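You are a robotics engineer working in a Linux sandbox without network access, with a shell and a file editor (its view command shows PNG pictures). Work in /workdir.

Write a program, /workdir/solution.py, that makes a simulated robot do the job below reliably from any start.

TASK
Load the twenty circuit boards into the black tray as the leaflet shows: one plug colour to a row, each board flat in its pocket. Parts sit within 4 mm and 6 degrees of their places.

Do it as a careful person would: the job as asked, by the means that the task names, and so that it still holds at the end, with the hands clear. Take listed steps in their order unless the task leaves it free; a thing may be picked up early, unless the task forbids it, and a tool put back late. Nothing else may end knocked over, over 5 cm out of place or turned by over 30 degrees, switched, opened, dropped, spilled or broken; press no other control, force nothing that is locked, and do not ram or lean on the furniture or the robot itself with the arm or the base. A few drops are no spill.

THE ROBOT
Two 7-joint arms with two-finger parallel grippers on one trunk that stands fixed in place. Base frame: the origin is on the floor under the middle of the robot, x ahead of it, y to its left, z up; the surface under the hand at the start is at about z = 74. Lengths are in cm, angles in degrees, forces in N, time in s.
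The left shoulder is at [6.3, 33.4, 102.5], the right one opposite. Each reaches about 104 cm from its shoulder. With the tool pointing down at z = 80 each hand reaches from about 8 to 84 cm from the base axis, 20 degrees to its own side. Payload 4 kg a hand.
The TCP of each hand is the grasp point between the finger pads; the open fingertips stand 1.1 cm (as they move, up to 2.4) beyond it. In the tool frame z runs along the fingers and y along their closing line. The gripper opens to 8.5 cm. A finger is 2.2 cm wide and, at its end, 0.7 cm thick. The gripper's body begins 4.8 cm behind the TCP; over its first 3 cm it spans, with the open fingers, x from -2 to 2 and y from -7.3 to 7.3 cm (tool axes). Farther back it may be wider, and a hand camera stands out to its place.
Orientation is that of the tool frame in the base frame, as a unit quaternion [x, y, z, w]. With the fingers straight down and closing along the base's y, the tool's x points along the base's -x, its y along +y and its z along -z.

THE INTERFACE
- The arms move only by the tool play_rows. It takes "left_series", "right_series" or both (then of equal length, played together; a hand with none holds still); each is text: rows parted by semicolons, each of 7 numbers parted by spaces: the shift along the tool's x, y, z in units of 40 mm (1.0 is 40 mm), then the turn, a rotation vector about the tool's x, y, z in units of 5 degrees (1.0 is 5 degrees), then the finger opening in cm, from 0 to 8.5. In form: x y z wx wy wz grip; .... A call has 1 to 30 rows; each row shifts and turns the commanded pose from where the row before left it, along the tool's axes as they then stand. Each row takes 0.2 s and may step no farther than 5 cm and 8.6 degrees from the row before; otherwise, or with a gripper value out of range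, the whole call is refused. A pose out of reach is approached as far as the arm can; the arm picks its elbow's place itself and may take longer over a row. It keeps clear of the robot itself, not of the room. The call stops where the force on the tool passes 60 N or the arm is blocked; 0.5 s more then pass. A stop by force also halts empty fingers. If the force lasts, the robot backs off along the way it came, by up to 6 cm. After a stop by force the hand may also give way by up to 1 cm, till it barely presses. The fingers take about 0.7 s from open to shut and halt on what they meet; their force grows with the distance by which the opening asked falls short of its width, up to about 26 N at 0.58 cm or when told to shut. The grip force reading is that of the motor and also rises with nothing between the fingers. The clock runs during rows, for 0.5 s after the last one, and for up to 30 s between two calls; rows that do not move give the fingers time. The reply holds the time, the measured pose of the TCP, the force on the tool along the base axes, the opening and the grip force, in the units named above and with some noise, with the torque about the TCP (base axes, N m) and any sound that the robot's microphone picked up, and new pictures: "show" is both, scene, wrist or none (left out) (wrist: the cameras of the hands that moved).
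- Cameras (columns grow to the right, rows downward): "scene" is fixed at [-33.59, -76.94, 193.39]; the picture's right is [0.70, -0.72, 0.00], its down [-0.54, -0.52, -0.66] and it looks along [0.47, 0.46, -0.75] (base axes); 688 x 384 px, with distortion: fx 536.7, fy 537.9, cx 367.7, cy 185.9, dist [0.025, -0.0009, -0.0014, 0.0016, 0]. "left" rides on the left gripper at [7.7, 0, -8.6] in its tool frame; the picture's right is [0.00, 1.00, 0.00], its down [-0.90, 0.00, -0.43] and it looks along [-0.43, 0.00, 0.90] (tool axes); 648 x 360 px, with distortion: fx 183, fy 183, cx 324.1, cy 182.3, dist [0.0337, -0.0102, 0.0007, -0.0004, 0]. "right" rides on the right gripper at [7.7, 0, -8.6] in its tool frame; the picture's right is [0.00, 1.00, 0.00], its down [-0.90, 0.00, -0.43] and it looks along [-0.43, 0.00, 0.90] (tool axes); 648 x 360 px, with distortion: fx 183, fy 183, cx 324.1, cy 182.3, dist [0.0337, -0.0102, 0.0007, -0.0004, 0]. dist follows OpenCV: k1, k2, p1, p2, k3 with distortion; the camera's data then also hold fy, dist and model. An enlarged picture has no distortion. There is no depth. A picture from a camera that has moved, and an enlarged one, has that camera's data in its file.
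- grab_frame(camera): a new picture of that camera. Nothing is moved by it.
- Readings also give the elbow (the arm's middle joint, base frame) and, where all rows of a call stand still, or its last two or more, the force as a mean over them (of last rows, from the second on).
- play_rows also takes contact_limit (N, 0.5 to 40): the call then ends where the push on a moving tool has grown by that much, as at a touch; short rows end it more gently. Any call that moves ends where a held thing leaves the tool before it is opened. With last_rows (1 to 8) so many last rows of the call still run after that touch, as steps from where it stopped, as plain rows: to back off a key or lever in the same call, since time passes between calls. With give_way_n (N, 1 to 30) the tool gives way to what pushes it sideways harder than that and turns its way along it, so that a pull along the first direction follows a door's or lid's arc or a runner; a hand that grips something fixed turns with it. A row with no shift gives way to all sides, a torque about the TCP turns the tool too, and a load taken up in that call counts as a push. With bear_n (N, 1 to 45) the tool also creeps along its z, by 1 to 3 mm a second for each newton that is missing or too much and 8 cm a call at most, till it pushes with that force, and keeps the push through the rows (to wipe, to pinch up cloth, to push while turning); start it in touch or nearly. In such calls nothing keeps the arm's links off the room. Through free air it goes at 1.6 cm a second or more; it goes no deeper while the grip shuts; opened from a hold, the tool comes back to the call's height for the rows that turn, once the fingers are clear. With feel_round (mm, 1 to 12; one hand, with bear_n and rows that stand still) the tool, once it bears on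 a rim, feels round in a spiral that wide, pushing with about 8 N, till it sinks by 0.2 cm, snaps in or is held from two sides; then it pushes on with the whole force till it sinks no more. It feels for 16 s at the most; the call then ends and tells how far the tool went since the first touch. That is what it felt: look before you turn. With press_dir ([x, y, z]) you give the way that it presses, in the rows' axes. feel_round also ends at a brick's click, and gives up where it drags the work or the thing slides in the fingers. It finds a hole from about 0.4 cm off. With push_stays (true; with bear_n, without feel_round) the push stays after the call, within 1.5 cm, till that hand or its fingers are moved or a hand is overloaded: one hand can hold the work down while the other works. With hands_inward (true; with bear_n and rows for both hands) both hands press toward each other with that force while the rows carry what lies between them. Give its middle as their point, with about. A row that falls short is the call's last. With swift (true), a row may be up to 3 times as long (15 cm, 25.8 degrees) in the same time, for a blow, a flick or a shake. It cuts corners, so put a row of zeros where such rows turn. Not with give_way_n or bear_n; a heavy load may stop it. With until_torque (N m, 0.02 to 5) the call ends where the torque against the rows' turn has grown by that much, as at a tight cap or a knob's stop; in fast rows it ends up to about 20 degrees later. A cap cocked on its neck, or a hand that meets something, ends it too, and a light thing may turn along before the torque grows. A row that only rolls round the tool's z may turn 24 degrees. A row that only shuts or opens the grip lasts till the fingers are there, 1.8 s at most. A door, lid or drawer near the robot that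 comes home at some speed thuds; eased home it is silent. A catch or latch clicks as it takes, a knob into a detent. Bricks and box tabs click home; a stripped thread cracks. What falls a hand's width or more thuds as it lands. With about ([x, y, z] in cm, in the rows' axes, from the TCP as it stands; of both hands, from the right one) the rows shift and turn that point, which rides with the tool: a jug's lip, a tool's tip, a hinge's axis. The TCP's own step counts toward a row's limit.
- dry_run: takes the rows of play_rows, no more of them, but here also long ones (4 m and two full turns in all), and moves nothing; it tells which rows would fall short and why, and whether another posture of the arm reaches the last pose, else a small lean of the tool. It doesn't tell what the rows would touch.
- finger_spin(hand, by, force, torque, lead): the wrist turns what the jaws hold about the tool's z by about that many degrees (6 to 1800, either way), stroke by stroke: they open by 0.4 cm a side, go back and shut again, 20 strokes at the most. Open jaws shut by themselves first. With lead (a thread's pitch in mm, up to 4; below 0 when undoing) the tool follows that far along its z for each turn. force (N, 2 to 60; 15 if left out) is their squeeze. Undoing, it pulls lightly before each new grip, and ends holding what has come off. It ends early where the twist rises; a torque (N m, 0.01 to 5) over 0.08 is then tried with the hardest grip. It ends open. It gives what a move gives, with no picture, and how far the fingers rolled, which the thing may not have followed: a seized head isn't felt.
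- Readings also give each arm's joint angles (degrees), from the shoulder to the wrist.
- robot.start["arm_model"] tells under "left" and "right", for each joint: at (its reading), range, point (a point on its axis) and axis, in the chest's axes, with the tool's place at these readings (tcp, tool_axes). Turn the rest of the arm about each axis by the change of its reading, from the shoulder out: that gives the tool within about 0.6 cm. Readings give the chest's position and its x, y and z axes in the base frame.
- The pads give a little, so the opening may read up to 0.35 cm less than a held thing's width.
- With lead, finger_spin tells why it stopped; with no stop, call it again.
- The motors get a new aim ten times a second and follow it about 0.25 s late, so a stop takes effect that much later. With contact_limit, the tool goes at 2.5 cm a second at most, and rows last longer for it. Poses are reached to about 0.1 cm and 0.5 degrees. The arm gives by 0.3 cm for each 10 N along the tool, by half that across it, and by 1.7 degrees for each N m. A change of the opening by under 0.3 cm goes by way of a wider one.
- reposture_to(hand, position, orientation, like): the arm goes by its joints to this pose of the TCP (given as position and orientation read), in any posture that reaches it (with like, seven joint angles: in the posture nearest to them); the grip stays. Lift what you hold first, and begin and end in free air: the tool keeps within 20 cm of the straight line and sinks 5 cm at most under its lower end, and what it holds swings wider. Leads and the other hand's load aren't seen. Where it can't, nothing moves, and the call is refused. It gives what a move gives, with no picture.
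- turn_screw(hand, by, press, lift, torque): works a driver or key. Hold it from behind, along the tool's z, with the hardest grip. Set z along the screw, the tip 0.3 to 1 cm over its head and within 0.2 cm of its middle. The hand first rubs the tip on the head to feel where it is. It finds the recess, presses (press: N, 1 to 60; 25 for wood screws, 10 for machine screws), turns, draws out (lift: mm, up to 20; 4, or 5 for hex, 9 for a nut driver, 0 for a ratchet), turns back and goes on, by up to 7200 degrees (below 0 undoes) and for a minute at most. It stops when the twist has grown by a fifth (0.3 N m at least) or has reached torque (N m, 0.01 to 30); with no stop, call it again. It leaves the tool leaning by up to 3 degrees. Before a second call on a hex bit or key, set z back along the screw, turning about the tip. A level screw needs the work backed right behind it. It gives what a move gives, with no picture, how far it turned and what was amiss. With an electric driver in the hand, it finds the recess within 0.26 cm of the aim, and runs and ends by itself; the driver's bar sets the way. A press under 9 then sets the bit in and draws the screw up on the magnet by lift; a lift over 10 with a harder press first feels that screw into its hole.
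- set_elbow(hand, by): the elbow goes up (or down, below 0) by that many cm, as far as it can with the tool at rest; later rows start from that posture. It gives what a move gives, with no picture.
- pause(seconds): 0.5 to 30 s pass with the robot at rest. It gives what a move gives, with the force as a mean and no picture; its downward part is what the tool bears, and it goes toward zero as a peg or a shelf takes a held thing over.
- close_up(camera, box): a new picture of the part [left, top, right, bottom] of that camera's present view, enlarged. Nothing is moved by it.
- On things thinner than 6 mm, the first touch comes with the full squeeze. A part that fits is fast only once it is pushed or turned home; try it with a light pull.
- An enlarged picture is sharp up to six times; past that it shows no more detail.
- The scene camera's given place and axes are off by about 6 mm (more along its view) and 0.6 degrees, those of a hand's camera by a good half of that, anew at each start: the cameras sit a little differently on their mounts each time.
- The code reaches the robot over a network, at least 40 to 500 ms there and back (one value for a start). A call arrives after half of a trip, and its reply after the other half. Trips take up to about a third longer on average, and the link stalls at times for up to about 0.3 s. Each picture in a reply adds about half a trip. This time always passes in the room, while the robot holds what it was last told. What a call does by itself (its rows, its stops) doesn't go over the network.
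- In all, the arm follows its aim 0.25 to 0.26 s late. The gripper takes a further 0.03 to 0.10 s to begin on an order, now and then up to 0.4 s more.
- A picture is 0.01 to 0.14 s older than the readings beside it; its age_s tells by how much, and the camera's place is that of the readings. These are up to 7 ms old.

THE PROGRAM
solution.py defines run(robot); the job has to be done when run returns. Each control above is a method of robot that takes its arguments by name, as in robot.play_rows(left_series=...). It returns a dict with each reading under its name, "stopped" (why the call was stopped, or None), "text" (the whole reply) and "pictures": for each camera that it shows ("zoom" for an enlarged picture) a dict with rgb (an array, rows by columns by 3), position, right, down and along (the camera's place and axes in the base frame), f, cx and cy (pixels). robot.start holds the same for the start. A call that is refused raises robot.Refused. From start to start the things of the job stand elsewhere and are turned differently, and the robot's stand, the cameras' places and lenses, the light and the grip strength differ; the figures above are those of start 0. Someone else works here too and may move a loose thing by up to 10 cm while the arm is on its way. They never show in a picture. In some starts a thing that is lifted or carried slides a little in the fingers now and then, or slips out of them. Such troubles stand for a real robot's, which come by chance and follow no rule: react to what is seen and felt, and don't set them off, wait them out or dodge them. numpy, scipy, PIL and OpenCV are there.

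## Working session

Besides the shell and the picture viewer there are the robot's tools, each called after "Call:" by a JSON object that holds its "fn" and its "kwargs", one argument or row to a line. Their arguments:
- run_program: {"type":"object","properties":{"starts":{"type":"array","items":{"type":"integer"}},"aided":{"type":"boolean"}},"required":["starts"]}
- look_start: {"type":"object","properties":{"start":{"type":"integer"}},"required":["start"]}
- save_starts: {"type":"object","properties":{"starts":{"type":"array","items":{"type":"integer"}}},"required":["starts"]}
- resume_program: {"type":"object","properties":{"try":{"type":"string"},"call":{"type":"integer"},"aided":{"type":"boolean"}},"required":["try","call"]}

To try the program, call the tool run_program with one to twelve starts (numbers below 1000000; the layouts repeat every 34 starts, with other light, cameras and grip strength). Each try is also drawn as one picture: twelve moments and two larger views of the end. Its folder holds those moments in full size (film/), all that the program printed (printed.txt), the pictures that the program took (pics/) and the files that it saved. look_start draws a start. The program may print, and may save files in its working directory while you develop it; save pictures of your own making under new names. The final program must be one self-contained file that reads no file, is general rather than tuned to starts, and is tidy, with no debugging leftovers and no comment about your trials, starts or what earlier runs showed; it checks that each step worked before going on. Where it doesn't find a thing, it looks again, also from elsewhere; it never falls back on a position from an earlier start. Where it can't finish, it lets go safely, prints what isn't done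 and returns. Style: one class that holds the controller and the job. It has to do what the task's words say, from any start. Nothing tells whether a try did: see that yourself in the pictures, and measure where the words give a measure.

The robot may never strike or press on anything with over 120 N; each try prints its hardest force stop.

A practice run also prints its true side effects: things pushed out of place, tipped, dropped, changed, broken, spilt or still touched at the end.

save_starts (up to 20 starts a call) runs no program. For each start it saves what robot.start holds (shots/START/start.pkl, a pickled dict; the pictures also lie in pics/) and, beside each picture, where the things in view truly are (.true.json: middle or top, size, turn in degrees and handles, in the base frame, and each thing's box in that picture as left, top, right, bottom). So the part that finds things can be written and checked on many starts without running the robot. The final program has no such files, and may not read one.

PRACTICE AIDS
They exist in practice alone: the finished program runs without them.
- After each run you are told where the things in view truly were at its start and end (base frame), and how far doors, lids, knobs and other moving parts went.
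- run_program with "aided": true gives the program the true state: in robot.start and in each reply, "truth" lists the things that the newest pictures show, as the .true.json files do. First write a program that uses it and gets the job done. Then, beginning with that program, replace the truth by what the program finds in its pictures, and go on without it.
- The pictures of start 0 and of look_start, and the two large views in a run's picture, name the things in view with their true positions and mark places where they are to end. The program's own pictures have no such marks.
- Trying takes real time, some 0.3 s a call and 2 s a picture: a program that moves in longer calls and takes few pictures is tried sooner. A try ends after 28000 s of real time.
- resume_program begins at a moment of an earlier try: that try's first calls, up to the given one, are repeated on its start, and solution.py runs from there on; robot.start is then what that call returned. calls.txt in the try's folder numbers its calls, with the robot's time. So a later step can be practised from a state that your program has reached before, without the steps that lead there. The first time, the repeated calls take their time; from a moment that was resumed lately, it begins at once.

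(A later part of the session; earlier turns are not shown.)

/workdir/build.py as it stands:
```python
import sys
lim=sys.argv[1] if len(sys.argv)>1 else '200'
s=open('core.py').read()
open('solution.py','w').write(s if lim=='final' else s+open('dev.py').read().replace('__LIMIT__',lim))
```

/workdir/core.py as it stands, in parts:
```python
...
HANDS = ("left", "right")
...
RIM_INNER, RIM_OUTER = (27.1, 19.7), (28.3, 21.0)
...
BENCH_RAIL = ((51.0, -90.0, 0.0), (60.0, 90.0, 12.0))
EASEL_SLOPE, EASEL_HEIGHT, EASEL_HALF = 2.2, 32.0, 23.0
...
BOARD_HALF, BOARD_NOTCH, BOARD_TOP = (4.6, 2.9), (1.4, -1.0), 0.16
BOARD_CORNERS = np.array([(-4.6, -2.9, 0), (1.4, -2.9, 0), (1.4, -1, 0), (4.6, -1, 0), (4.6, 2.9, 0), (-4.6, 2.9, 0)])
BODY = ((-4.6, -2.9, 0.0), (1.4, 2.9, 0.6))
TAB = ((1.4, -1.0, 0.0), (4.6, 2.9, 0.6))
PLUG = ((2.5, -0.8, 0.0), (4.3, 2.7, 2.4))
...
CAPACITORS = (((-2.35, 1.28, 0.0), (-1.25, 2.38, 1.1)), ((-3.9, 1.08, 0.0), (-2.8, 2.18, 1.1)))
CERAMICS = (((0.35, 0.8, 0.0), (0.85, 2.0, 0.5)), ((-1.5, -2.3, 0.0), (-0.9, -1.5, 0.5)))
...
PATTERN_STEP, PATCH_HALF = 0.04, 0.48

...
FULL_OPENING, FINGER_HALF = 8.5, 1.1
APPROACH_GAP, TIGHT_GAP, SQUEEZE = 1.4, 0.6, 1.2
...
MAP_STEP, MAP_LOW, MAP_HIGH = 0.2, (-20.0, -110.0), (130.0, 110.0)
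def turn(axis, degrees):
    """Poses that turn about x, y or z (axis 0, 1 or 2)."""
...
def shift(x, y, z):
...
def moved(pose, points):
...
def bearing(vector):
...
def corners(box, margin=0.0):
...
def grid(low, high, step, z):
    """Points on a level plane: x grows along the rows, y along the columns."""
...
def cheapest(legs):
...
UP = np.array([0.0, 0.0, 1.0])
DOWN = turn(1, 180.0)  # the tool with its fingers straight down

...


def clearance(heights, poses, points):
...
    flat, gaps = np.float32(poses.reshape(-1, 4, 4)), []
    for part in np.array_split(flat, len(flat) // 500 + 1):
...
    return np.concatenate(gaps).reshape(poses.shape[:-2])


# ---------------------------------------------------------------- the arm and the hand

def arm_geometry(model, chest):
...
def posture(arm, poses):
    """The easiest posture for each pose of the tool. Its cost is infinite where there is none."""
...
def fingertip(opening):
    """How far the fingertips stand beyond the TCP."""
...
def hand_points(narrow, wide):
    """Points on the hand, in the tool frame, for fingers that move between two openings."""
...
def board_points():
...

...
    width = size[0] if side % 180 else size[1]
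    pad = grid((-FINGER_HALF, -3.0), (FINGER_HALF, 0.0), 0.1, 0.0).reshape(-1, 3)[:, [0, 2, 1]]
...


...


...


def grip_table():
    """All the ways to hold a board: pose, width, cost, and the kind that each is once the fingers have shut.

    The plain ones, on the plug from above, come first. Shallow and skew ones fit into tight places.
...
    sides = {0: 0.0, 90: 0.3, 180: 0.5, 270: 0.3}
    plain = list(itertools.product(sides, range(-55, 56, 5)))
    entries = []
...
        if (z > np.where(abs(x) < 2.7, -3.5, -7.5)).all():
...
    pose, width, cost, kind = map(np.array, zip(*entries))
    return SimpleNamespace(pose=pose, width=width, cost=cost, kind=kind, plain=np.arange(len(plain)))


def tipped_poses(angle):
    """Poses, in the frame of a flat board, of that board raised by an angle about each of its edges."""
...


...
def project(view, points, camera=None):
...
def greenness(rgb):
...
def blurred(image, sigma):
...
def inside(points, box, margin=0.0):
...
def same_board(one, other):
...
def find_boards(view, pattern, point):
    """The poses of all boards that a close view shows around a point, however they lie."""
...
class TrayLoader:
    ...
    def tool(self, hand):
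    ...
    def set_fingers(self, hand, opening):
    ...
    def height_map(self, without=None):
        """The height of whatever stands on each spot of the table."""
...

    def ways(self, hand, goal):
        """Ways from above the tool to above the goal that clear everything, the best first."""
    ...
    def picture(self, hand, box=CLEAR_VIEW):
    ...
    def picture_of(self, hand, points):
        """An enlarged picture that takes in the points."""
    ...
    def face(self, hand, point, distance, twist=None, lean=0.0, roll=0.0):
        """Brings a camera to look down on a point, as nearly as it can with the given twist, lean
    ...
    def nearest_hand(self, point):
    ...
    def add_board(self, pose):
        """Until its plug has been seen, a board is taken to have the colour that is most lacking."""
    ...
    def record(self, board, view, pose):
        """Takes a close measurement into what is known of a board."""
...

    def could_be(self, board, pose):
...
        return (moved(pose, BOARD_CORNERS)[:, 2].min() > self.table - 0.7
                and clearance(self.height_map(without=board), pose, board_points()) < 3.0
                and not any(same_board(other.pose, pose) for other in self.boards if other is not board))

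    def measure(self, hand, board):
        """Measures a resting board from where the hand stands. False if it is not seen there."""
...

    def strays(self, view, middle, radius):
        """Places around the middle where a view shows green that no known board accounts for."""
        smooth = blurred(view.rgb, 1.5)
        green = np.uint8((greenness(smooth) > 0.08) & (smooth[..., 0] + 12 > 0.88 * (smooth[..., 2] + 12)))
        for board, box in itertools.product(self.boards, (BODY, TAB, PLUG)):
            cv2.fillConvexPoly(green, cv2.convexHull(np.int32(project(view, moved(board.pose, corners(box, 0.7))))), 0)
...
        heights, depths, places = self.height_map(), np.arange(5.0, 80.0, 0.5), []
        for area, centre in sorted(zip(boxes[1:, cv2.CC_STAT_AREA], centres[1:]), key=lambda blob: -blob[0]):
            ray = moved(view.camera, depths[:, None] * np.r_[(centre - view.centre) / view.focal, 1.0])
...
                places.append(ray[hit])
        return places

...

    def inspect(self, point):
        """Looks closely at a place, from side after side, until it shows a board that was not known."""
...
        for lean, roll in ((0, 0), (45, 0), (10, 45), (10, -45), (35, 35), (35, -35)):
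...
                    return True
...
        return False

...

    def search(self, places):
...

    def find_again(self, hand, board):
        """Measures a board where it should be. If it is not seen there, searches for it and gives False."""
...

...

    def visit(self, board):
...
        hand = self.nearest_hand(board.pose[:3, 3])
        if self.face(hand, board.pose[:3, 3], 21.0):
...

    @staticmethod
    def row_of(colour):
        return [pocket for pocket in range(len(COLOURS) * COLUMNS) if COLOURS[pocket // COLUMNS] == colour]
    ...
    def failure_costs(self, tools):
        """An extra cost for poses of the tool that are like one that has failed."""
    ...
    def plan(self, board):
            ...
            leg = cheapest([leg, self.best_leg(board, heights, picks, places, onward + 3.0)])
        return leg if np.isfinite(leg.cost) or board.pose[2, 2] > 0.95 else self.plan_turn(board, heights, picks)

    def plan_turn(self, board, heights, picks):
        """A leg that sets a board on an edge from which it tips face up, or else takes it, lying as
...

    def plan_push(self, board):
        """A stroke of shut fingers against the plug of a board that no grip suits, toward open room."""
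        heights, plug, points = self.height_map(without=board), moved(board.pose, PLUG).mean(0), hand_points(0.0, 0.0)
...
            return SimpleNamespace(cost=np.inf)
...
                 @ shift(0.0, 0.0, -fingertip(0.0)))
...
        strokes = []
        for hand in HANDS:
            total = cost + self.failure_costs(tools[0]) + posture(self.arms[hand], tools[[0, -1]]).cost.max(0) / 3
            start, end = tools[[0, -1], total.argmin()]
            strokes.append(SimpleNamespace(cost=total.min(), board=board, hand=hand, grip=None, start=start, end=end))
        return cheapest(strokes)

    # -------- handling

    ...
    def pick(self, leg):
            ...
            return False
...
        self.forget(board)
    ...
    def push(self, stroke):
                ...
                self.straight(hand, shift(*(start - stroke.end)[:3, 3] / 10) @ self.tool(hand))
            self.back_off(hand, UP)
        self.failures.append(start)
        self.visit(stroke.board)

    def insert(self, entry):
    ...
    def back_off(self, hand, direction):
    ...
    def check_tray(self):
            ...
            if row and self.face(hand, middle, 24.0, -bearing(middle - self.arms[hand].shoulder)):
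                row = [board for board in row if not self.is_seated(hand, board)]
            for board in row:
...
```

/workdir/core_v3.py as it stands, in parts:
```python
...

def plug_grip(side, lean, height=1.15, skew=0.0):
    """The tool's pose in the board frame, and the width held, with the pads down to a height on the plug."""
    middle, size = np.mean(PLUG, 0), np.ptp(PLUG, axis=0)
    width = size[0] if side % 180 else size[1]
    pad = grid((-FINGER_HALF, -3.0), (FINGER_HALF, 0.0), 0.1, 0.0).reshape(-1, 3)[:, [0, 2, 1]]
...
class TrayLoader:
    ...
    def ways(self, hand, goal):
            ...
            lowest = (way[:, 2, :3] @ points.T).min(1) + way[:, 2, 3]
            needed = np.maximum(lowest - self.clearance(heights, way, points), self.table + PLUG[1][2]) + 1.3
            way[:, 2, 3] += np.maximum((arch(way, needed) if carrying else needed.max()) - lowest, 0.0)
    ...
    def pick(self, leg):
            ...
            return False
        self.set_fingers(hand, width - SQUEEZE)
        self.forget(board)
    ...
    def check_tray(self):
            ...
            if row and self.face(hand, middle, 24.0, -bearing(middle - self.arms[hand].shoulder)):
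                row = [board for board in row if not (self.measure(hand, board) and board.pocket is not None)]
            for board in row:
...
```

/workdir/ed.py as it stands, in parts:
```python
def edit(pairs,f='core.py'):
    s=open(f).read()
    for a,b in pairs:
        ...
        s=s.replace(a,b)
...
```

View /workdir/v/a.png

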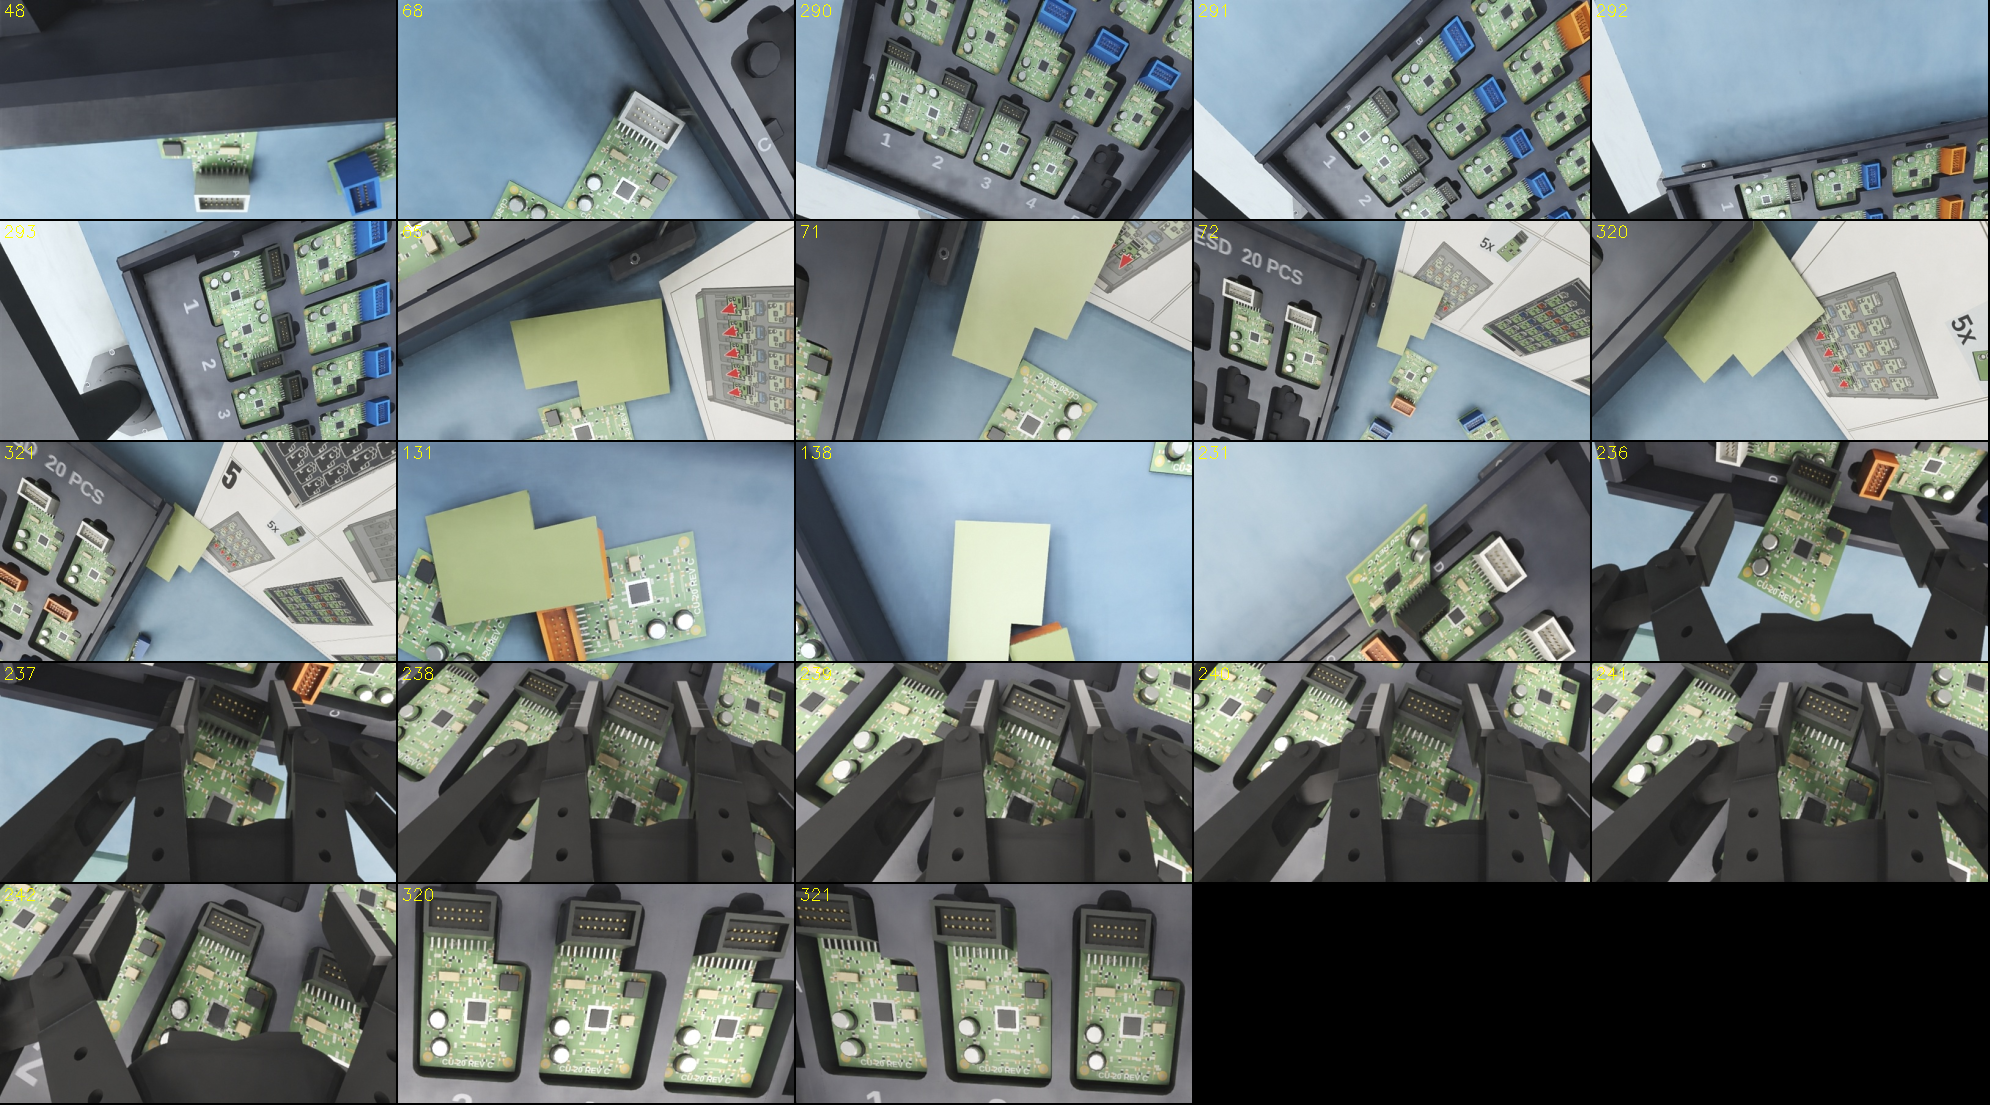

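```bash
cd /workdir && export OMP_NUM_THREADS=1 && cp core.py core_v3.py && python3 - <<'E'
from ed import edit
s=open('core.py').read()
def between(a,b):
    i=s.index(a);return s[i:s.index(b,i)]
edit([
(between('def edge_grip(','def tipped_poses'),'''def capacitor_grip(lean, roll):
    """The same for fingers on the sides of both capacitors."""
    front, rear = np.mean(CAPACITORS, 1)
    (x, y, _), width = (front + rear) / 2, np.ptp(CAPACITORS[0], axis=0)[1]
    return (shift(x, y, 0.45 + FINGER_HALF * abs(np.sin(np.radians(lean)))) @ turn(2, bearing(front - rear) + roll)
            @ turn(1, lean) @ DOWN @ shift(0.0, 0.0, -fingertip(width))), width


def edge_grip(one, other, lean, roll, tilt):
    """The same for fingers on two opposite spots of the board's edge."""
    across = np.subtract(other, one)
    width, rise = np.linalg.norm(across) * abs(turn(2, tilt)[:2, 0])
    return (shift(*np.mean([one, other], 0), BOARD_TOP / 2) @ turn(2, bearing(across) - 90.0) @ turn(1, lean) @ DOWN
            @ turn(2, roll) @ turn(0, tilt) @ shift(0.0, 0.0, 0.7 + rise / 2 - fingertip(width))), width


def grip_table():
    """All the ways to hold a board: pose, width, cost, and the kind that each is once the fingers have shut.

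    The plain ones, on the plug from above, come first. Shallow and skew ones fit into tight places.
    The others are for boards that do not lie face up, or whose plug is out of reach."""
    sides = {0: 0.0, 90: 0.3, 180: 0.5, 270: 0.3}
    plain = list(itertools.product(sides, range(-55, 56, 5)))
    entries = []
    for skew, shallow in itertools.product((0, -12, 12, -24, 24), (0.0, 0.25, 0.5)):
        for kind, (side, lean) in enumerate(plain):
            cost = sides[side] + (lean / 35) ** 2 + 16 * shallow + abs(skew) / 2
            entries.append((*plug_grip(side, lean, shallow, skew), cost, kind))
    others = [(*plug_grip(side, sign * lean), 5.0) for side in sides for sign in (-1, 1) for lean in range(60, 101, 10)]
    others += [(*capacitor_grip(lean, roll), 9.0) for lean in range(-30, 31, 10) for roll in (0, 180)]
    for spots, lean, roll, tilt in itertools.product(EDGE_SPOTS, range(0, 360, 10), (0, 180), (0, -15, 15)):
        others.append((*edge_grip(*spots, lean, roll, tilt), 5.0 + abs(tilt) / 2))
    points = board_points()
    for pose, width, cost in others:
        x, _, z = moved(np.linalg.inv(pose), points).T
        if (z > np.where(abs(x) < 2.7, -3.5, -7.5)).all():
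            entries.append((pose, width, cost, len(entries)))
    pose, width, cost, kind = map(np.array, zip(*entries))
    return SimpleNamespace(pose=pose, width=width, cost=cost, kind=kind, plain=np.arange(len(plain)))


'''),
('''def plug_grip(side, lean, height=1.15, skew=0.0):
    """The tool's pose in the board frame, and the width held, with the pads down to a height on the plug."""
    middle, size = np.mean(PLUG, 0), np.ptp(PLUG, axis=0)
''','''def plug_grip(side, lean, shallow=0.0, skew=0.0):
    """The tool's pose in the board frame, and the width held, with the pads on the plug's upper half."""
    middle, size, height = np.mean(PLUG, 0), np.ptp(PLUG, axis=0), 1.15 + shallow
'''),
('''PATTERN_STEP, PATCH_HALF''' + " = ",'''EDGE_SPOTS = (((3.3, -1.0), (3.3, 2.9)), ((-0.3, -2.9), (-0.3, 2.9)), ((-3.4, -2.9), (-3.4, 2.9)),
              ((-4.6, -2.4), (1.4, -2.4)))
PATTERN_STEP, PATCH_HALF = '''),
("self.set_fingers(hand, width - SQUEEZE)","self.set_fingers(hand, max(width - SQUEEZE, 0.0))"),
(between('    def could_be(','    def measure('),'''    def could_be(self, board, pose):
        """Whether a measured pose is neither under the table, nor in the air, nor that of another known board."""
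        return (moved(pose, BOARD_CORNERS)[:, 2].min() > self.table - 0.7
                and self.clearance(self.height_map(without=board), pose, board_points()) < 3.0
                and not any(same_board(other.pose, pose) for other in self.boards if other is not board))

'''),
(between('    def strays(','    def find_again'),'''    def strays(self, view, middle, radius):
        """Places around the middle where a view shows green that no known board accounts for."""
        smooth = blurred(view.rgb, 1.5)
        green = np.uint8((greenness(smooth) > 0.08) & (smooth[..., 0] + 12 > 0.88 * (smooth[..., 2] + 12)))
        for board, box in itertools.product(self.boards, (BODY, TAB, PLUG)):
            cv2.fillConvexPoly(green, cv2.convexHull(np.int32(project(view, moved(board.pose, corners(box, 0.7))))), 0)
        green = cv2.morphologyEx(green, cv2.MORPH_CLOSE, np.ones((7, 7)))
        _, _, boxes, centres = cv2.connectedComponentsWithStats(green)
        heights, depths, places = self.height_map(), np.arange(5.0, 80.0, 0.5), []
        for area, centre in sorted(zip(boxes[1:, cv2.CC_STAT_AREA], centres[1:]), key=lambda blob: -blob[0]):
            ray = moved(view.camera, depths[:, None] * np.r_[(centre - view.centre) / view.focal, 1.0])
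            hit = np.argmax(height_over(heights, ray) < 1.5)
            if area * (depths[hit] / view.focal) ** 2 > 2.5 and np.linalg.norm((ray[hit] - middle)[:2]) < radius:
                places.append(ray[hit])
        return places

    def examine(self, hand, place):
        """Notes the boards that an enlarged picture of a place shows. True if any was not known."""
        across = self.tool(hand)[:3, :2].T
        view = self.picture_of(hand, place + 7.0 * np.vstack([across, -across]))
        poses = [pose for pose in find_boards(view, self.pattern, place) if self.could_be(None, pose)]
        for pose in poses:
            self.record(self.add_board(pose), view, pose)
        return bool(poses)

    def inspect(self, point):
        """Looks closely at a place, from side after side, until it shows a board that was not known."""
        hand, empty = self.nearest_hand(point), 0
        for lean, roll in ((0, 0), (45, 0), (10, 45), (10, -45), (35, 35), (35, -35)):
            if empty < 3 and self.face(hand, point, 21.0, lean=lean, roll=roll):
                places = self.strays(self.picture(hand), point, 8.0)
                if places and self.examine(hand, places[0]):
                    return True
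                empty += not places
        return False

    def on_easel(self, point):
        area = ((-1.0, -EASEL_HALF), (EASEL_HEIGHT, EASEL_HALF))
        return any(inside(moved(np.linalg.inv(foot), point), area) for foot in self.easels)

    def search(self, places):
        """Looks for a board that lies near one of the places and is not known. True once there is one.

        After the first round it also looks where green proves nothing: on known boards and on the leaflet."""
        tried = []
        for offset, place in itertools.product(((0.0, 0.0), (-8.0, 8.0), (5.0, -9.0)), places):
            point = np.r_[place[:2] + offset, self.table + 2.0]
            hand = self.nearest_hand(point)
            if not self.face(hand, point, 30.0):
                continue
            covered = [board.pose[:3, 3] for board in self.boards if np.linalg.norm(board.pose[:3, 3] - point) < 14.0]
            for stray in self.strays(self.picture(hand), place, 18.0):
                if self.on_easel(stray):
                    covered.append(stray)
                elif all(np.linalg.norm(stray - other) > 4.0 for other in tried):
                    if self.inspect(stray):
                        return True
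                    tried.append(stray)
            if any(offset) and any(self.examine(hand, spot) for spot in covered):
                return True
        return False

'''),
(between('    @staticmethod\n    def clearance','    def ways'),''),
('''# ---------------------------------------------------------------- the arm and the hand
''','''def height_over(heights, points):
    """How far points stand above a height map."""
    rows, columns = (np.int32((points[..., i] - MAP_LOW[i]) / MAP_STEP + 0.5).clip(0, heights.shape[i] - 1)
                     for i in (0, 1))
    return points[..., 2] - heights[rows, columns]


def clearance(heights, poses, points):
    """For each pose, how far points that ride with it stay above a height map."""
    flat, gaps = np.float32(poses.reshape(-1, 4, 4)), []
    for part in np.array_split(flat, len(flat) // 500 + 1):
        placed = part[:, :3, :3] @ np.float32(points.T) + part[:, :3, 3:]
        gaps.append(height_over(heights, np.swapaxes(placed, 1, 2)).min(1))
    return np.concatenate(gaps).reshape(poses.shape[:-2])


# ---------------------------------------------------------------- the arm and the hand
'''),
(between('    def plan_push(','    # -------- handling'),'''    def plan_push(self, board):
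        """A stroke of shut fingers against the plug of a board that no grip suits, toward open room."""
        heights, plug, points = self.height_map(without=board), moved(board.pose, PLUG).mean(0), hand_points(0.0, 0.0)
        half = np.add(BOARD_HALF, 3.0)
        around = grid(-half, half, 0.5, 0.0).reshape(-1, 3)
        around = np.vstack([moved(board.pose, around + [0.0, 0.0, z]) for z in (-1.0, 0.0, 1.0, 2.0)])
        around = around[around[:, 2] > moved(board.pose, board_points())[:, 2].min()]
        ways = turn(2, np.arange(0.0, 360.0, 15.0))
        crowding = (height_over(heights, around + 4.0 * ways[:, None, :3, 0]) < -0.2).mean(1)
        ends = moved(np.linalg.inv(self.tray), plug + 5.0 * ways[:, :3, 0])
        useful = (crowding < 0.9 * (height_over(heights, around) < -0.2).mean()) & inside(ends, BENCH, -7.0)
        if not (useful.any() and len(self.entries(heights, board.colour))):
            return SimpleNamespace(cost=np.inf)
        choices = itertools.product(np.flatnonzero(useful), (-1, 0, 1), range(0, 360, 30), range(-40, 41, 20))
        way, aside, yaw, lean = np.array(list(choices)).T
        along, up = np.linspace(-3.8, 2.2, 5)[:, None], FINGER_HALF * abs(np.sin(np.radians(lean))) - 0.4
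        tools = (shift(*plug) @ ways[way] @ shift(along, aside, up) @ turn(2, yaw) @ turn(1, lean) @ DOWN
                 @ shift(0.0, 0.0, -fingertip(0.0)))
        gaps = np.minimum(clearance(self.height_map(), tools[0], points), clearance(heights, tools, points).min(0))
        cost = np.where(gaps < 0.1, np.inf, 50 * crowding[way] + abs(aside) + abs(lean) / 100)
        strokes = []
        for hand in HANDS:
            total = cost + self.failure_costs(tools[0]) + posture(self.arms[hand], tools[[0, -1]]).cost.max(0) / 3
            start, end = tools[[0, -1], total.argmin()]
            strokes.append(SimpleNamespace(cost=total.min(), board=board, hand=hand, grip=None, start=start, end=end))
        return cheapest(strokes)

'''),
("BENCH_RAIL = ((51.0","BENCH = ((-34.0, -66.0), (51.0, 66.0))\nBENCH_RAIL = ((51.0"),
('''        self.back_off(hand, UP)
        self.find_again(hand, board)
''','''        self.back_off(hand, UP)
        if not self.is_seated(hand, board):
            self.visit(board)
'''),
('''    def visit(self, board):
''','''    def is_seated(self, hand, board):
        return self.measure(hand, board) and board.pocket is not None

    def visit(self, board):
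        """Measures a board from right above it."""
'''),
("if not (self.measure(hand, board) and board.pocket is not None)]","if not self.is_seated(hand, board)]"),
])
s=open('core.py').read().replace('self.clearance(','clearance(');open('core.py','w').write(s)
E
python3 -c "
import core,time;t=time.time();g=core.grip_table();print(len(g.cost),time.time()-t,sorted(set(g.width.round(3))),len(set(g.width)))"
python3 t11.py 20 flat back side end
```

```text
2068 0.21056413650512695 [np.float64(1.1), np.float64(1.8), np.float64(3.5), np.float64(3.767), np.float64(3.9), np.float64(5.602), np.float64(5.796), np.float64(5.8), np.float64(6.0)] 9
flat 0.5s g2.0 y17: P1 | g5.0 y112: P1 | g3.0 y-147: P4 | g0.0 y88: P0 | g0.5 y-76: t0/12 | g1.0 y-48: t0/12 | g0.5 y94: P1 | g0.5 y-174: t0/4 | g5.0 y-99: P1 | g0.5 y57: P0 | g2.0 y-41: P1 | g3.0 y139: t0/4 | g0.0 y169: t0/4 | g0.0 y129: P1 | g2.0 y-93: P1 | g2.0 y-176: P1 | g0.0 y64: P4 | g3.0 y68: P1 | g0.5 y-29: P8 | g5.0 y-44: P0
back 1.8s g0.5 y2: PUSH44 | g3.0 y59: t167/9 t42/5 | g0.5 y129: t167/9 t42/5 | g5.0 y54: t167/9 t42/5 | g5.0 y-152: t58/6 | g0.0 y-117: t42/13 | g3.0 y-41: t42/5 | g0.5 y83: t167/9 t42/5 | g3.0 y22: t167/17 t42/5 | g0.0 y-135: t42/6 | g3.0 y-64: t42/6 | g0.0 y94: t167/9 t42/5 | g0.0 y-132: t42/13 | g3.0 y124: t167/9 t42/5 | g5.0 y-132: t42/13 | g1.0 y164: PUSH29 | g5.0 y87: t58/6 | g0.0 y-92: t42/5 | g3.0 y-46: t42/5 | g1.0 y120: t167/11 t42/6
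side 0.8s g2.0 y159: P1 | g1.0 y-144: t0/7 | g0.5 y-163: t0/5 | g5.0 y153: P2 | g2.0 y17: t0/5 | g0.0 y-25: t0/9 | g2.0 y-18: t25/5 | g2.0 y41: t0/6 | g0.5 y-33: t42/17 | g0.5 y-24: t0/6 | g1.0 y11: t0/4 | g2.0 y-9: t25/13 | g0.5 y23: PUSH29 | g2.0 y-10: t0/5 | g0.0 y137: P2 | g3.0 y-26: t25/6 | g0.0 y135: t0/6 | g5.0 y152: t0/7 | g1.0 y-137: t0/5 | g1.0 y-146: t25/6
end 0.9s g2.0 y63: t0/13 | g5.0 y80: t0/13 | g3.0 y128: t0/13 | g2.0 y87: t0/12 | g0.0 y105: t0/13 | g0.0 y58: t0/14 | g0.0 y69: t0/13 | g0.0 y117: t0/13 | g1.0 y49: t25/13 | g3.0 y50: t0/13 | g0.0 y126: t0/13 | g0.5 y109: t0/13 | g3.0 y99: t0/13 | g1.0 y120: t0/13 | g0.0 y115: t0/12 | g1.0 y106: t0/13 | g3.0 y53: t25/13 | g3.0 y56: t25/5 | g1.0 y97: t0/13 | g5.0 y55: t0/12
```

```bash
cd /workdir && export OMP_NUM_THREADS=1 && python3 - <<'E'
from ed import edit
s=open('core.py').read()
def between(a,b):
    i=s.index(a);return s[i:s.index(b,i)]
edit([
(between("        half = np.add(BOARD_HALF, 3.0)\n","        crowding = "),'''        ways = turn(2, np.arange(0.0, 360.0, 15.0))
        around = (moved(board.pose, board_points()) + 2.5 * ways[::3, None, :3, 0]).reshape(-1, 3)
'''),
('''        return leg if np.isfinite(leg.cost) or board.pose[2, 2] > 0.95 else self.plan_turn(board, heights, picks)
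''','''        if leg.cost > 9.0 and board.pose[2, 2] < 0.95:
            leg = cheapest([leg, self.plan_turn(board, heights, picks)])
        return leg
'''),
])
E
python3 t11.py 12 back end; python3 build.py 300 && cat exp2.py >> solution.py && python3 -c "import solution"; rm -f log.txt
```

```text
back 1.7s g2.0 y17: PUSH29 | g5.0 y112: t58/13 | g3.0 y-147: t58/10 | g0.0 y88: t167/9 t42/5 | g0.5 y-76: t42/6 | g1.0 y-48: t42/13 | g0.5 y94: t167/9 t42/5 | g0.5 y-174: PUSH29 | g5.0 y-99: t42/6 | g0.5 y57: t167/9 t42/5 | g2.0 y-41: t42/6 | g3.0 y139: t167/9 t42/5
end 1.3s g0.0 y93: t25/11 | g2.0 y81: t25/6 | g5.0 y89: t25/5 | g0.0 y73: t25/10 | g0.5 y62: t25/9 | g5.0 y56: t25/5 | g0.5 y103: t25/9 | g5.0 y115: t25/5 | g3.0 y58: t25/5 | g5.0 y81: t25/5 | g3.0 y60: t25/5 | g2.0 y65: t25/5
```

Call:
{"fn": "run_program", "kwargs": {
  "starts": [13,14,15,17,18]
}}

```text
start 13: the program ran to its end; ended at 2424 s after 1495 calls; force stops 0; side effects: lot blue on the floor; picture: runs/015_start13/film.png
truly, at the start (base frame, cm): white-plug board middle [46.1, -55.1, 75.1], turned -178.0 degrees; white-plug board middle [42.9, -29.4, 75.1], turned -176.0 degrees; white-plug board middle [29.3, -30.0, 75.1], turned 82.0 degrees; white-plug board middle [63.7, 30.1, 75.1], turned 15.0 degrees; white-plug board middle [41.9, -42.9, 75.1], turned -74.0 degrees; orange-plug board middle [72.2, -50.9, 75.1], turned 66.0 degrees; orange-plug board middle [29.5, 31.2, 75.1], turned -138.0 degrees; orange-plug board middle [44.5, 27.9, 75.1], turned 163.0 degrees; orange-plug board middle [28.9, 60.1, 75.1], turned 6.0 degrees; orange-plug board middle [48.7, -67.0, 75.1], turned -1.0 degrees; blue-plug board middle [42.4, 55.5, 75.2], turned -19.0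 degrees; blue-plug board middle [66.8, -30.8, 75.2], turned -28.0 degrees; blue-plug board middle [70.7, 47.6, 75.2], turned 137.0 degrees; blue-plug board middle [58.2, -49.4, 75.2], turned -141.0 degrees; blue-plug board middle [27.6, -40.5, 75.2], turned 174.0 degrees; black-plug board middle [35.5, -56.2, 75.2], turned 73.0 degrees
truly, at the end (base frame, cm): white-plug board middle [71.9, 7.4, 78.2], turned -90.0 degrees; white-plug board middle [72.0, 0.0, 78.2], turned -90.0 degrees; white-plug board middle [72.0, -14.6, 78.2], turned -91.0 degrees; white-plug board middle [72.0, 14.8, 78.2], turned -91.0 degrees; white-plug board middle [71.9, -7.2, 78.2], turned -91.0 degrees; orange-plug board middle [60.7, -7.2, 78.2], turned -89.0 degrees; orange-plug board middle [61.0, 7.3, 78.2], turned -90.0 degrees; orange-plug board middle [60.7, 0.1, 78.2], turned -90.0 degrees; orange-plug board middle [60.8, 14.6, 78.2], turned -91.0 degrees; orange-plug board middle [60.6, -14.7, 78.2], turned -90.0 degrees; blue-plug board middle [49.6, 14.7, 78.3], turned -90.0 degrees; blue-plug board middle [49.6, -7.4, 78.3], turned -90.0 degrees; blue-plug board middle [49.6, 7.3, 78.3], turned -90.0 degrees; blue-plug board middle [49.5, -14.6, 78.3], turned -91.0 degrees; black-plug board middle [38.3, -14.8, 78.3], turned -90.0 degrees; black-plug board middle [38.5, -7.5, 78.3], turned -90.0 degrees
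drops 14
Not done. Boards missing from their rows: 1 white, 1 blue.
picks 42 calls 1495 pics 453 sim 2424 real 1860 cpu 314

start 14: the program ran to its end; ended at 2130 s after 1805 calls; force stops 0; side effects: none; picture: runs/015_start14/film.png
truly, at the start (base frame, cm): white-plug board middle [66.7, -63.4, 75.1], turned 142.0 degrees; white-plug board middle [39.7, -59.8, 75.1], turned -178.0 degrees; white-plug board middle [59.6, -33.4, 75.1], turned 35.0 degrees; white-plug board middle [57.4, 22.8, 75.1], turned 4.0 degrees; white-plug board middle [45.8, -47.8, 75.1], turned 64.0 degrees; orange-plug board middle [78.2, -35.1, 75.1], turned -11.0 degrees; orange-plug board middle [32.7, 23.1, 75.1], turned 75.0 degrees; orange-plug board middle [45.0, 27.6, 75.1], turned 178.0 degrees; orange-plug board middle [30.8, 52.1, 75.1], turned -172.0 degrees; orange-plug board middle [48.8, -63.4, 75.1], turned 161.0 degrees; blue-plug board middle [48.4, 53.1, 75.2], turned 9.0 degrees; blue-plug board middle [75.5, -49.3, 75.2], turned -140.0 degrees; blue-plug board middle [68.5, 51.6, 75.2], turned 155.0 degrees; blue-plug board middle [59.4, -46.4, 75.2], turned 78.0 degrees; blue-plug board middle [32.7, -40.2, 75.2], turned 10.0 degrees; black-plug board middle [29.1, -58.7, 75.2], turned 40.0 degrees
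truly, at the end (base frame, cm): white-plug board middle [72.0, 2.4, 78.2], turned -90.0 degrees; white-plug board middle [72.0, -19.8, 78.2], turned -90.0 degrees; white-plug board middle [72.0, -5.1, 78.2], turned -90.0 degrees; white-plug board middle [71.9, 9.8, 78.2], turned -90.0 degrees; white-plug board middle [72.1, -12.4, 78.2], turned -89.0 degrees; orange-plug board middle [60.7, -12.5, 78.2], turned -91.0 degrees; orange-plug board middle [60.8, -19.7, 78.2], turned -88.0 degrees; orange-plug board middle [60.8, 2.4, 78.2], turned -90.0 degrees; orange-plug board middle [60.6, 9.8, 78.2], turned -89.0 degrees; orange-plug board middle [60.9, -4.9, 78.2], turned -90.0 degrees; blue-plug board middle [49.6, 2.3, 78.3], turned -90.0 degrees; blue-plug board middle [49.6, -12.4, 78.3], turned -90.0 degrees; blue-plug board middle [49.6, -4.9, 78.3], turned -90.0 degrees; blue-plug board middle [49.5, -19.6, 78.3], turned -90.0 degrees; blue-plug board middle [49.5, 9.8, 78.3], turned -91.0 degrees; black-plug board middle [38.4, -19.8, 78.3], turned -90.0 degrees
drops 12
Not done. Boards missing from their rows: 1 black.
picks 121 calls 1805 pics 297 sim 2130 real 2033 cpu 257

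start 15: the program ran to its end; ended at 1410 s after 925 calls; force stops 0; side effects: none; picture: runs/015_start15/film.png
truly, at the start (base frame, cm): white-plug board middle [75.0, -33.9, 75.1], turned 7.0 degrees; white-plug board middle [49.4, -33.1, 75.1], turned -70.0 degrees; white-plug board middle [35.4, -35.8, 75.1], turned 111.0 degrees; white-plug board middle [74.9, 41.2, 75.1], turned 93.0 degrees; white-plug board middle [49.9, -46.6, 75.1], turned -27.0 degrees; orange-plug board middle [68.6, -45.4, 75.1], turned -110.0 degrees; orange-plug board middle [35.6, 24.6, 75.1], turned 170.0 degrees; orange-plug board middle [66.1, 28.4, 75.1], turned 15.0 degrees; orange-plug board middle [35.2, 52.1, 75.1], turned -138.0 degrees; orange-plug board middle [53.7, -61.4, 75.1], turned 78.0 degrees; blue-plug board middle [50.8, 51.8, 75.2], turned -44.0 degrees; blue-plug board middle [61.8, -34.9, 75.2], turned -84.0 degrees; blue-plug board middle [63.1, 52.1, 75.2], turned -46.0 degrees; blue-plug board middle [74.2, -56.9, 75.2], turned -85.0 degrees; blue-plug board middle [33.4, -47.8, 75.2], turned 72.0 degrees; black-plug board middle [41.0, -60.7, 75.2], turned 136.0 degrees
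truly, at the end (base frame, cm): white-plug board middle [77.0, 2.4, 78.2], turned -90.0 degrees; white-plug board middle [77.2, -5.0, 78.2], turned -90.0 degrees; white-plug board middle [76.9, -19.7, 78.2], turned -90.0 degrees; white-plug board middle [77.0, 9.5, 78.2], turned -91.0 degrees; white-plug board middle [77.0, -12.4, 78.2], turned -90.0 degrees; orange-plug board middle [65.8, -12.3, 78.2], turned -90.0 degrees; orange-plug board middle [65.8, -5.0, 78.2], turned -90.0 degrees; orange-plug board middle [65.7, 2.4, 78.2], turned -90.0 degrees; orange-plug board middle [65.7, 9.6, 78.2], turned -90.0 degrees; orange-plug board middle [65.6, -19.6, 78.2], turned -89.0 degrees; blue-plug board middle [54.7, 2.2, 78.3], turned -90.0 degrees; blue-plug board middle [54.6, -12.4, 78.3], turned -90.0 degrees; blue-plug board middle [54.6, 9.6, 78.3], turned -91.0 degrees; blue-plug board middle [54.5, -4.9, 78.3], turned -91.0 degrees; blue-plug board middle [54.6, -19.5, 78.3], turned -90.0 degrees; black-plug board middle [43.4, -19.7, 78.3], turned -90.0 degrees
drops 11
All twenty boards sit in their pockets.
picks 35 calls 925 pics 227 sim 1410 real 1092 cpu 82

start 17: the program ran to its end; ended at 1709 s after 1185 calls; force stops 0; side effects: none; picture: runs/015_start17/film.png
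truly, at the start (base frame, cm): white-plug board middle [70.8, -58.0, 75.1], turned -67.0 degrees; white-plug board middle [43.5, -38.7, 75.1], turned -16.0 degrees; white-plug board middle [31.7, -37.7, 75.1], turned 83.0 degrees; white-plug board middle [58.5, 20.1, 75.1], turned 66.0 degrees; white-plug board middle [42.2, -52.0, 75.1], turned -173.0 degrees; orange-plug board middle [72.4, -44.1, 75.1], turned 10.0 degrees; orange-plug board middle [31.9, 18.8, 75.1], turned 30.0 degrees; orange-plug board middle [77.5, 36.1, 75.1], turned 44.0 degrees; orange-plug board middle [32.7, 47.3, 75.1], turned 8.0 degrees; orange-plug board middle [45.0, -66.8, 75.1], turned 152.0 degrees; blue-plug board middle [45.8, 47.6, 75.2], turned -90.0 degrees; blue-plug board middle [61.2, -39.4, 75.2], turned -7.0 degrees; blue-plug board middle [58.4, 45.5, 75.2], turned 97.0 degrees; blue-plug board middle [58.7, -54.0, 75.2], turned 152.0 degrees; blue-plug board middle [28.6, -54.9, 75.2], turned 78.0 degrees; black-plug board middle [33.8, -65.4, 75.2], turned 91.0 degrees
truly, at the end (base frame, cm): white-plug board middle [71.8, -2.5, 78.2], turned -90.0 degrees; white-plug board middle [71.9, -17.3, 78.2], turned -90.0 degrees; white-plug board middle [72.0, -9.9, 78.2], turned -90.0 degrees; white-plug board middle [71.9, 4.7, 78.2], turned -90.0 degrees; white-plug board middle [71.9, -24.7, 78.2], turned -90.0 degrees; orange-plug board middle [60.8, -9.9, 78.2], turned -90.0 degrees; orange-plug board middle [60.8, -24.6, 78.2], turned -90.0 degrees; orange-plug board middle [60.7, -2.7, 78.2], turned -90.0 degrees; orange-plug board middle [60.8, 4.6, 78.2], turned -91.0 degrees; orange-plug board middle [60.7, -17.3, 78.2], turned -90.0 degrees; blue-plug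 board middle [49.5, -2.7, 78.3], turned -90.0 degrees; blue-plug board middle [49.5, -9.8, 78.3], turned -89.0 degrees; blue-plug board middle [49.5, 4.7, 78.3], turned -90.0 degrees; blue-plug board middle [49.6, -17.2, 78.3], turned -90.0 degrees; blue-plug board middle [49.5, -24.7, 78.3], turned -90.0 degrees; black-plug board middle [38.2, -24.6, 78.3], turned -90.0 degrees
drops 14
All twenty boards sit in their pockets.
picks 48 calls 1185 pics 267 sim 1709 real 1310 cpu 102

start 18: the program ran to its end; ended at 1865 s after 1086 calls; force stops 0; side effects: none; picture: runs/015_start18/film.png
truly, at the start (base frame, cm): white-plug board middle [59.0, -67.9, 75.1], turned -135.0 degrees; white-plug board middle [50.6, -39.6, 75.1], turned 173.0 degrees; white-plug board middle [29.1, -37.6, 75.1], turned 69.0 degrees; white-plug board middle [58.1, 19.2, 75.1], turned 43.0 degrees; white-plug board middle [46.9, -52.3, 75.1], turned -114.0 degrees; orange-plug board middle [72.0, -57.1, 75.1], turned 27.0 degrees; orange-plug board middle [44.8, 16.6, 75.1], turned 92.0 degrees; orange-plug board middle [51.0, 34.2, 75.1], turned -4.0 degrees; orange-plug board middle [31.4, 44.6, 75.1], turned -77.0 degrees; orange-plug board middle [43.2, -63.7, 75.1], turned 132.0 degrees; blue-plug board middle [43.6, 47.2, 75.2], turned 27.0 degrees; blue-plug board middle [66.0, -38.7, 75.2], turned 83.0 degrees; blue-plug board middle [67.2, 45.0, 75.2], turned 124.0 degrees; blue-plug board middle [60.5, -49.3, 75.2], turned -155.0 degrees; blue-plug board middle [34.2, -49.5, 75.2], turned -167.0 degrees; black-plug board middle [30.9, -67.4, 75.2], turned 166.0 degrees
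truly, at the end (base frame, cm): white-plug board middle [72.0, -2.6, 78.2], turned -90.0 degrees; white-plug board middle [71.9, -10.0, 78.2], turned -90.0 degrees; white-plug board middle [72.0, 4.7, 78.2], turned -90.0 degrees; white-plug board middle [72.0, -24.8, 78.2], turned -90.0 degrees; white-plug board middle [72.0, -17.4, 78.2], turned -90.0 degrees; orange-plug board middle [60.8, -17.5, 78.2], turned -90.0 degrees; orange-plug board middle [60.6, -2.7, 78.2], turned -90.0 degrees; orange-plug board middle [60.7, -10.0, 78.2], turned -90.0 degrees; orange-plug board middle [60.6, 4.8, 78.2], turned -88.0 degrees; orange-plug board middle [60.8, -24.9, 78.2], turned -90.0 degrees; blue-plug board middle [49.4, 4.7, 78.3], turned -90.0 degrees; blue-plug board middle [49.7, -10.0, 78.3], turned -91.0 degrees; blue-plug board middle [49.5, -2.7, 78.3], turned -90.0 degrees; blue-plug board middle [49.5, -17.3, 78.3], turned -91.0 degrees; blue-plug board middle [49.6, -24.8, 78.3], turned -90.0 degrees; black-plug board middle [38.3, -24.7, 78.3], turned -90.0 degrees
drops 15
All twenty boards sit in their pockets.
picks 44 calls 1086 pics 268 sim 1865 real 1348 cpu 121
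```

```bash
cd /workdir; for s in 13 14; do echo == $s; grep "^end.*pk=None" runs/015_start$s/log.txt; grep -c "^end" runs/015_start$s/log.txt; python3 ev.py 015_start$s 0 99999 'DROP|=search False|^ *recount|^ *load_row|=plan_push' | cut -c1-90 | awk '{printf "%s %s %s | ",$1,$2,$3} END {print ""}'; done; python3 ev.py 015_start14 0 99999 | tail -75 | head -14
```

```text
== 13
end <blue P(71.92 7.52 76.25 y1.0 t7.7) pk=None> 
19
163 recount  | 165 load_row white | 191 DROP 7 | 291 DROP 21 | 522 load_row orange | 603 DROP 17 | 762 DROP 12 | 885 DROP 6 | 990 DROP 13 | 1172 load_row blue | 1198 DROP 7 | 1348 DROP 9 | 1404 =search False | 1483 DROP 14 | 1614 recount  | 1894 =plan_push ns | 1896 load_row black | 1922 DROP 22 | 2025 DROP 11 | 2144 DROP 12 | 2301 DROP 6 | 2400 DROP 7 | 2530 =search False | 2590 recount  | 2807 load_row white | 2870 load_row orange | 2872 load_row blue | 2876 =plan_push ns | 2878 load_row black | 2976 recount  | 2978 load_row white | 2995 load_row orange | 2997 load_row blue | 3001 =plan_push ns | 3003 load_row black | 3058 =search False | 
== 14
end <black P(46.33 18.06 78.65 y125.0 t97.7) pk=None> 
20
168 recount  | 170 load_row white | 196 DROP 7 | 361 DROP 7 | 558 DROP 9 | 640 =plan_push push<c0.8 | 822 load_row orange | 1037 DROP 10 | 1140 DROP 9 | 1332 =plan_push push<c7.3 | 1387 DROP 0 | 1462 load_row blue | 1596 DROP 17 | 1755 DROP 10 | 1854 DROP 9 | 1929 load_row black | 2006 DROP 5 | 2162 DROP 15 | 2279 DROP 27 | 2393 =plan_push push<cinf | 2470 recount  | 2503 =search False | 2506 load_row white | 2508 load_row orange | 2510 load_row blue | 2512 load_row black | 3388 recount  | 3390 load_row white | 3392 load_row orange | 3394 load_row blue | 3396 load_row black | 
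3644 pick leg<c166.5 <black P(46.3 18.0 78.6 y125.0 t97.7)> left g1420(side1 lean30 var15) -> P(44.7 25.5 75.2 y119.9 t25.0) pk=False>
3659 =pick False
3664 pick leg<c169.5 <black P(46.3 18.0 78.6 y125.0 t97.7)> left g1420(side1 lean30 var15) -> P(44.7 25.5 75.2 y119.9 t25.0) pk=False>
3679 =pick False
3684 pick leg<c172.5 <black P(46.3 18.0 78.6 y125.0 t97.7)> left g1420(side1 lean30 var15) -> P(44.7 25.5 75.2 y119.9 t25.0) pk=False>
3699 =pick False
3704 pick leg<c175.5 <black P(46.3 18.0 78.6 y125.0 t97.7)> left g1420(side1 lean30 var15) -> P(44.7 25.5 75.2 y119.9 t25.0) pk=False>
3719 =pick False
3724 pick leg<c178.5 <black P(46.3 18.0 78.6 y125.0 t97.7)> left g1420(side1 lean30 var15) -> P(44.7 25.5 75.2 y119.9 t25.0) pk=False>
3739 =pick False
3744 pick leg<c181.5 <black P(46.3 18.0 78.6 y125.0 t97.7)> left g1420(side1 lean30 var15) -> P(44.7 25.5 75.2 y119.9 t25.0) pk=False>
3759 =pick False
3764 pick leg<c184.5 <black P(46.3 18.0 78.6 y125.0 t97.7)> left g1420(side1 lean30 var15) -> P(44.7 25.5 75.2 y119.9 t25.0) pk=False>
3779 =pick False
```

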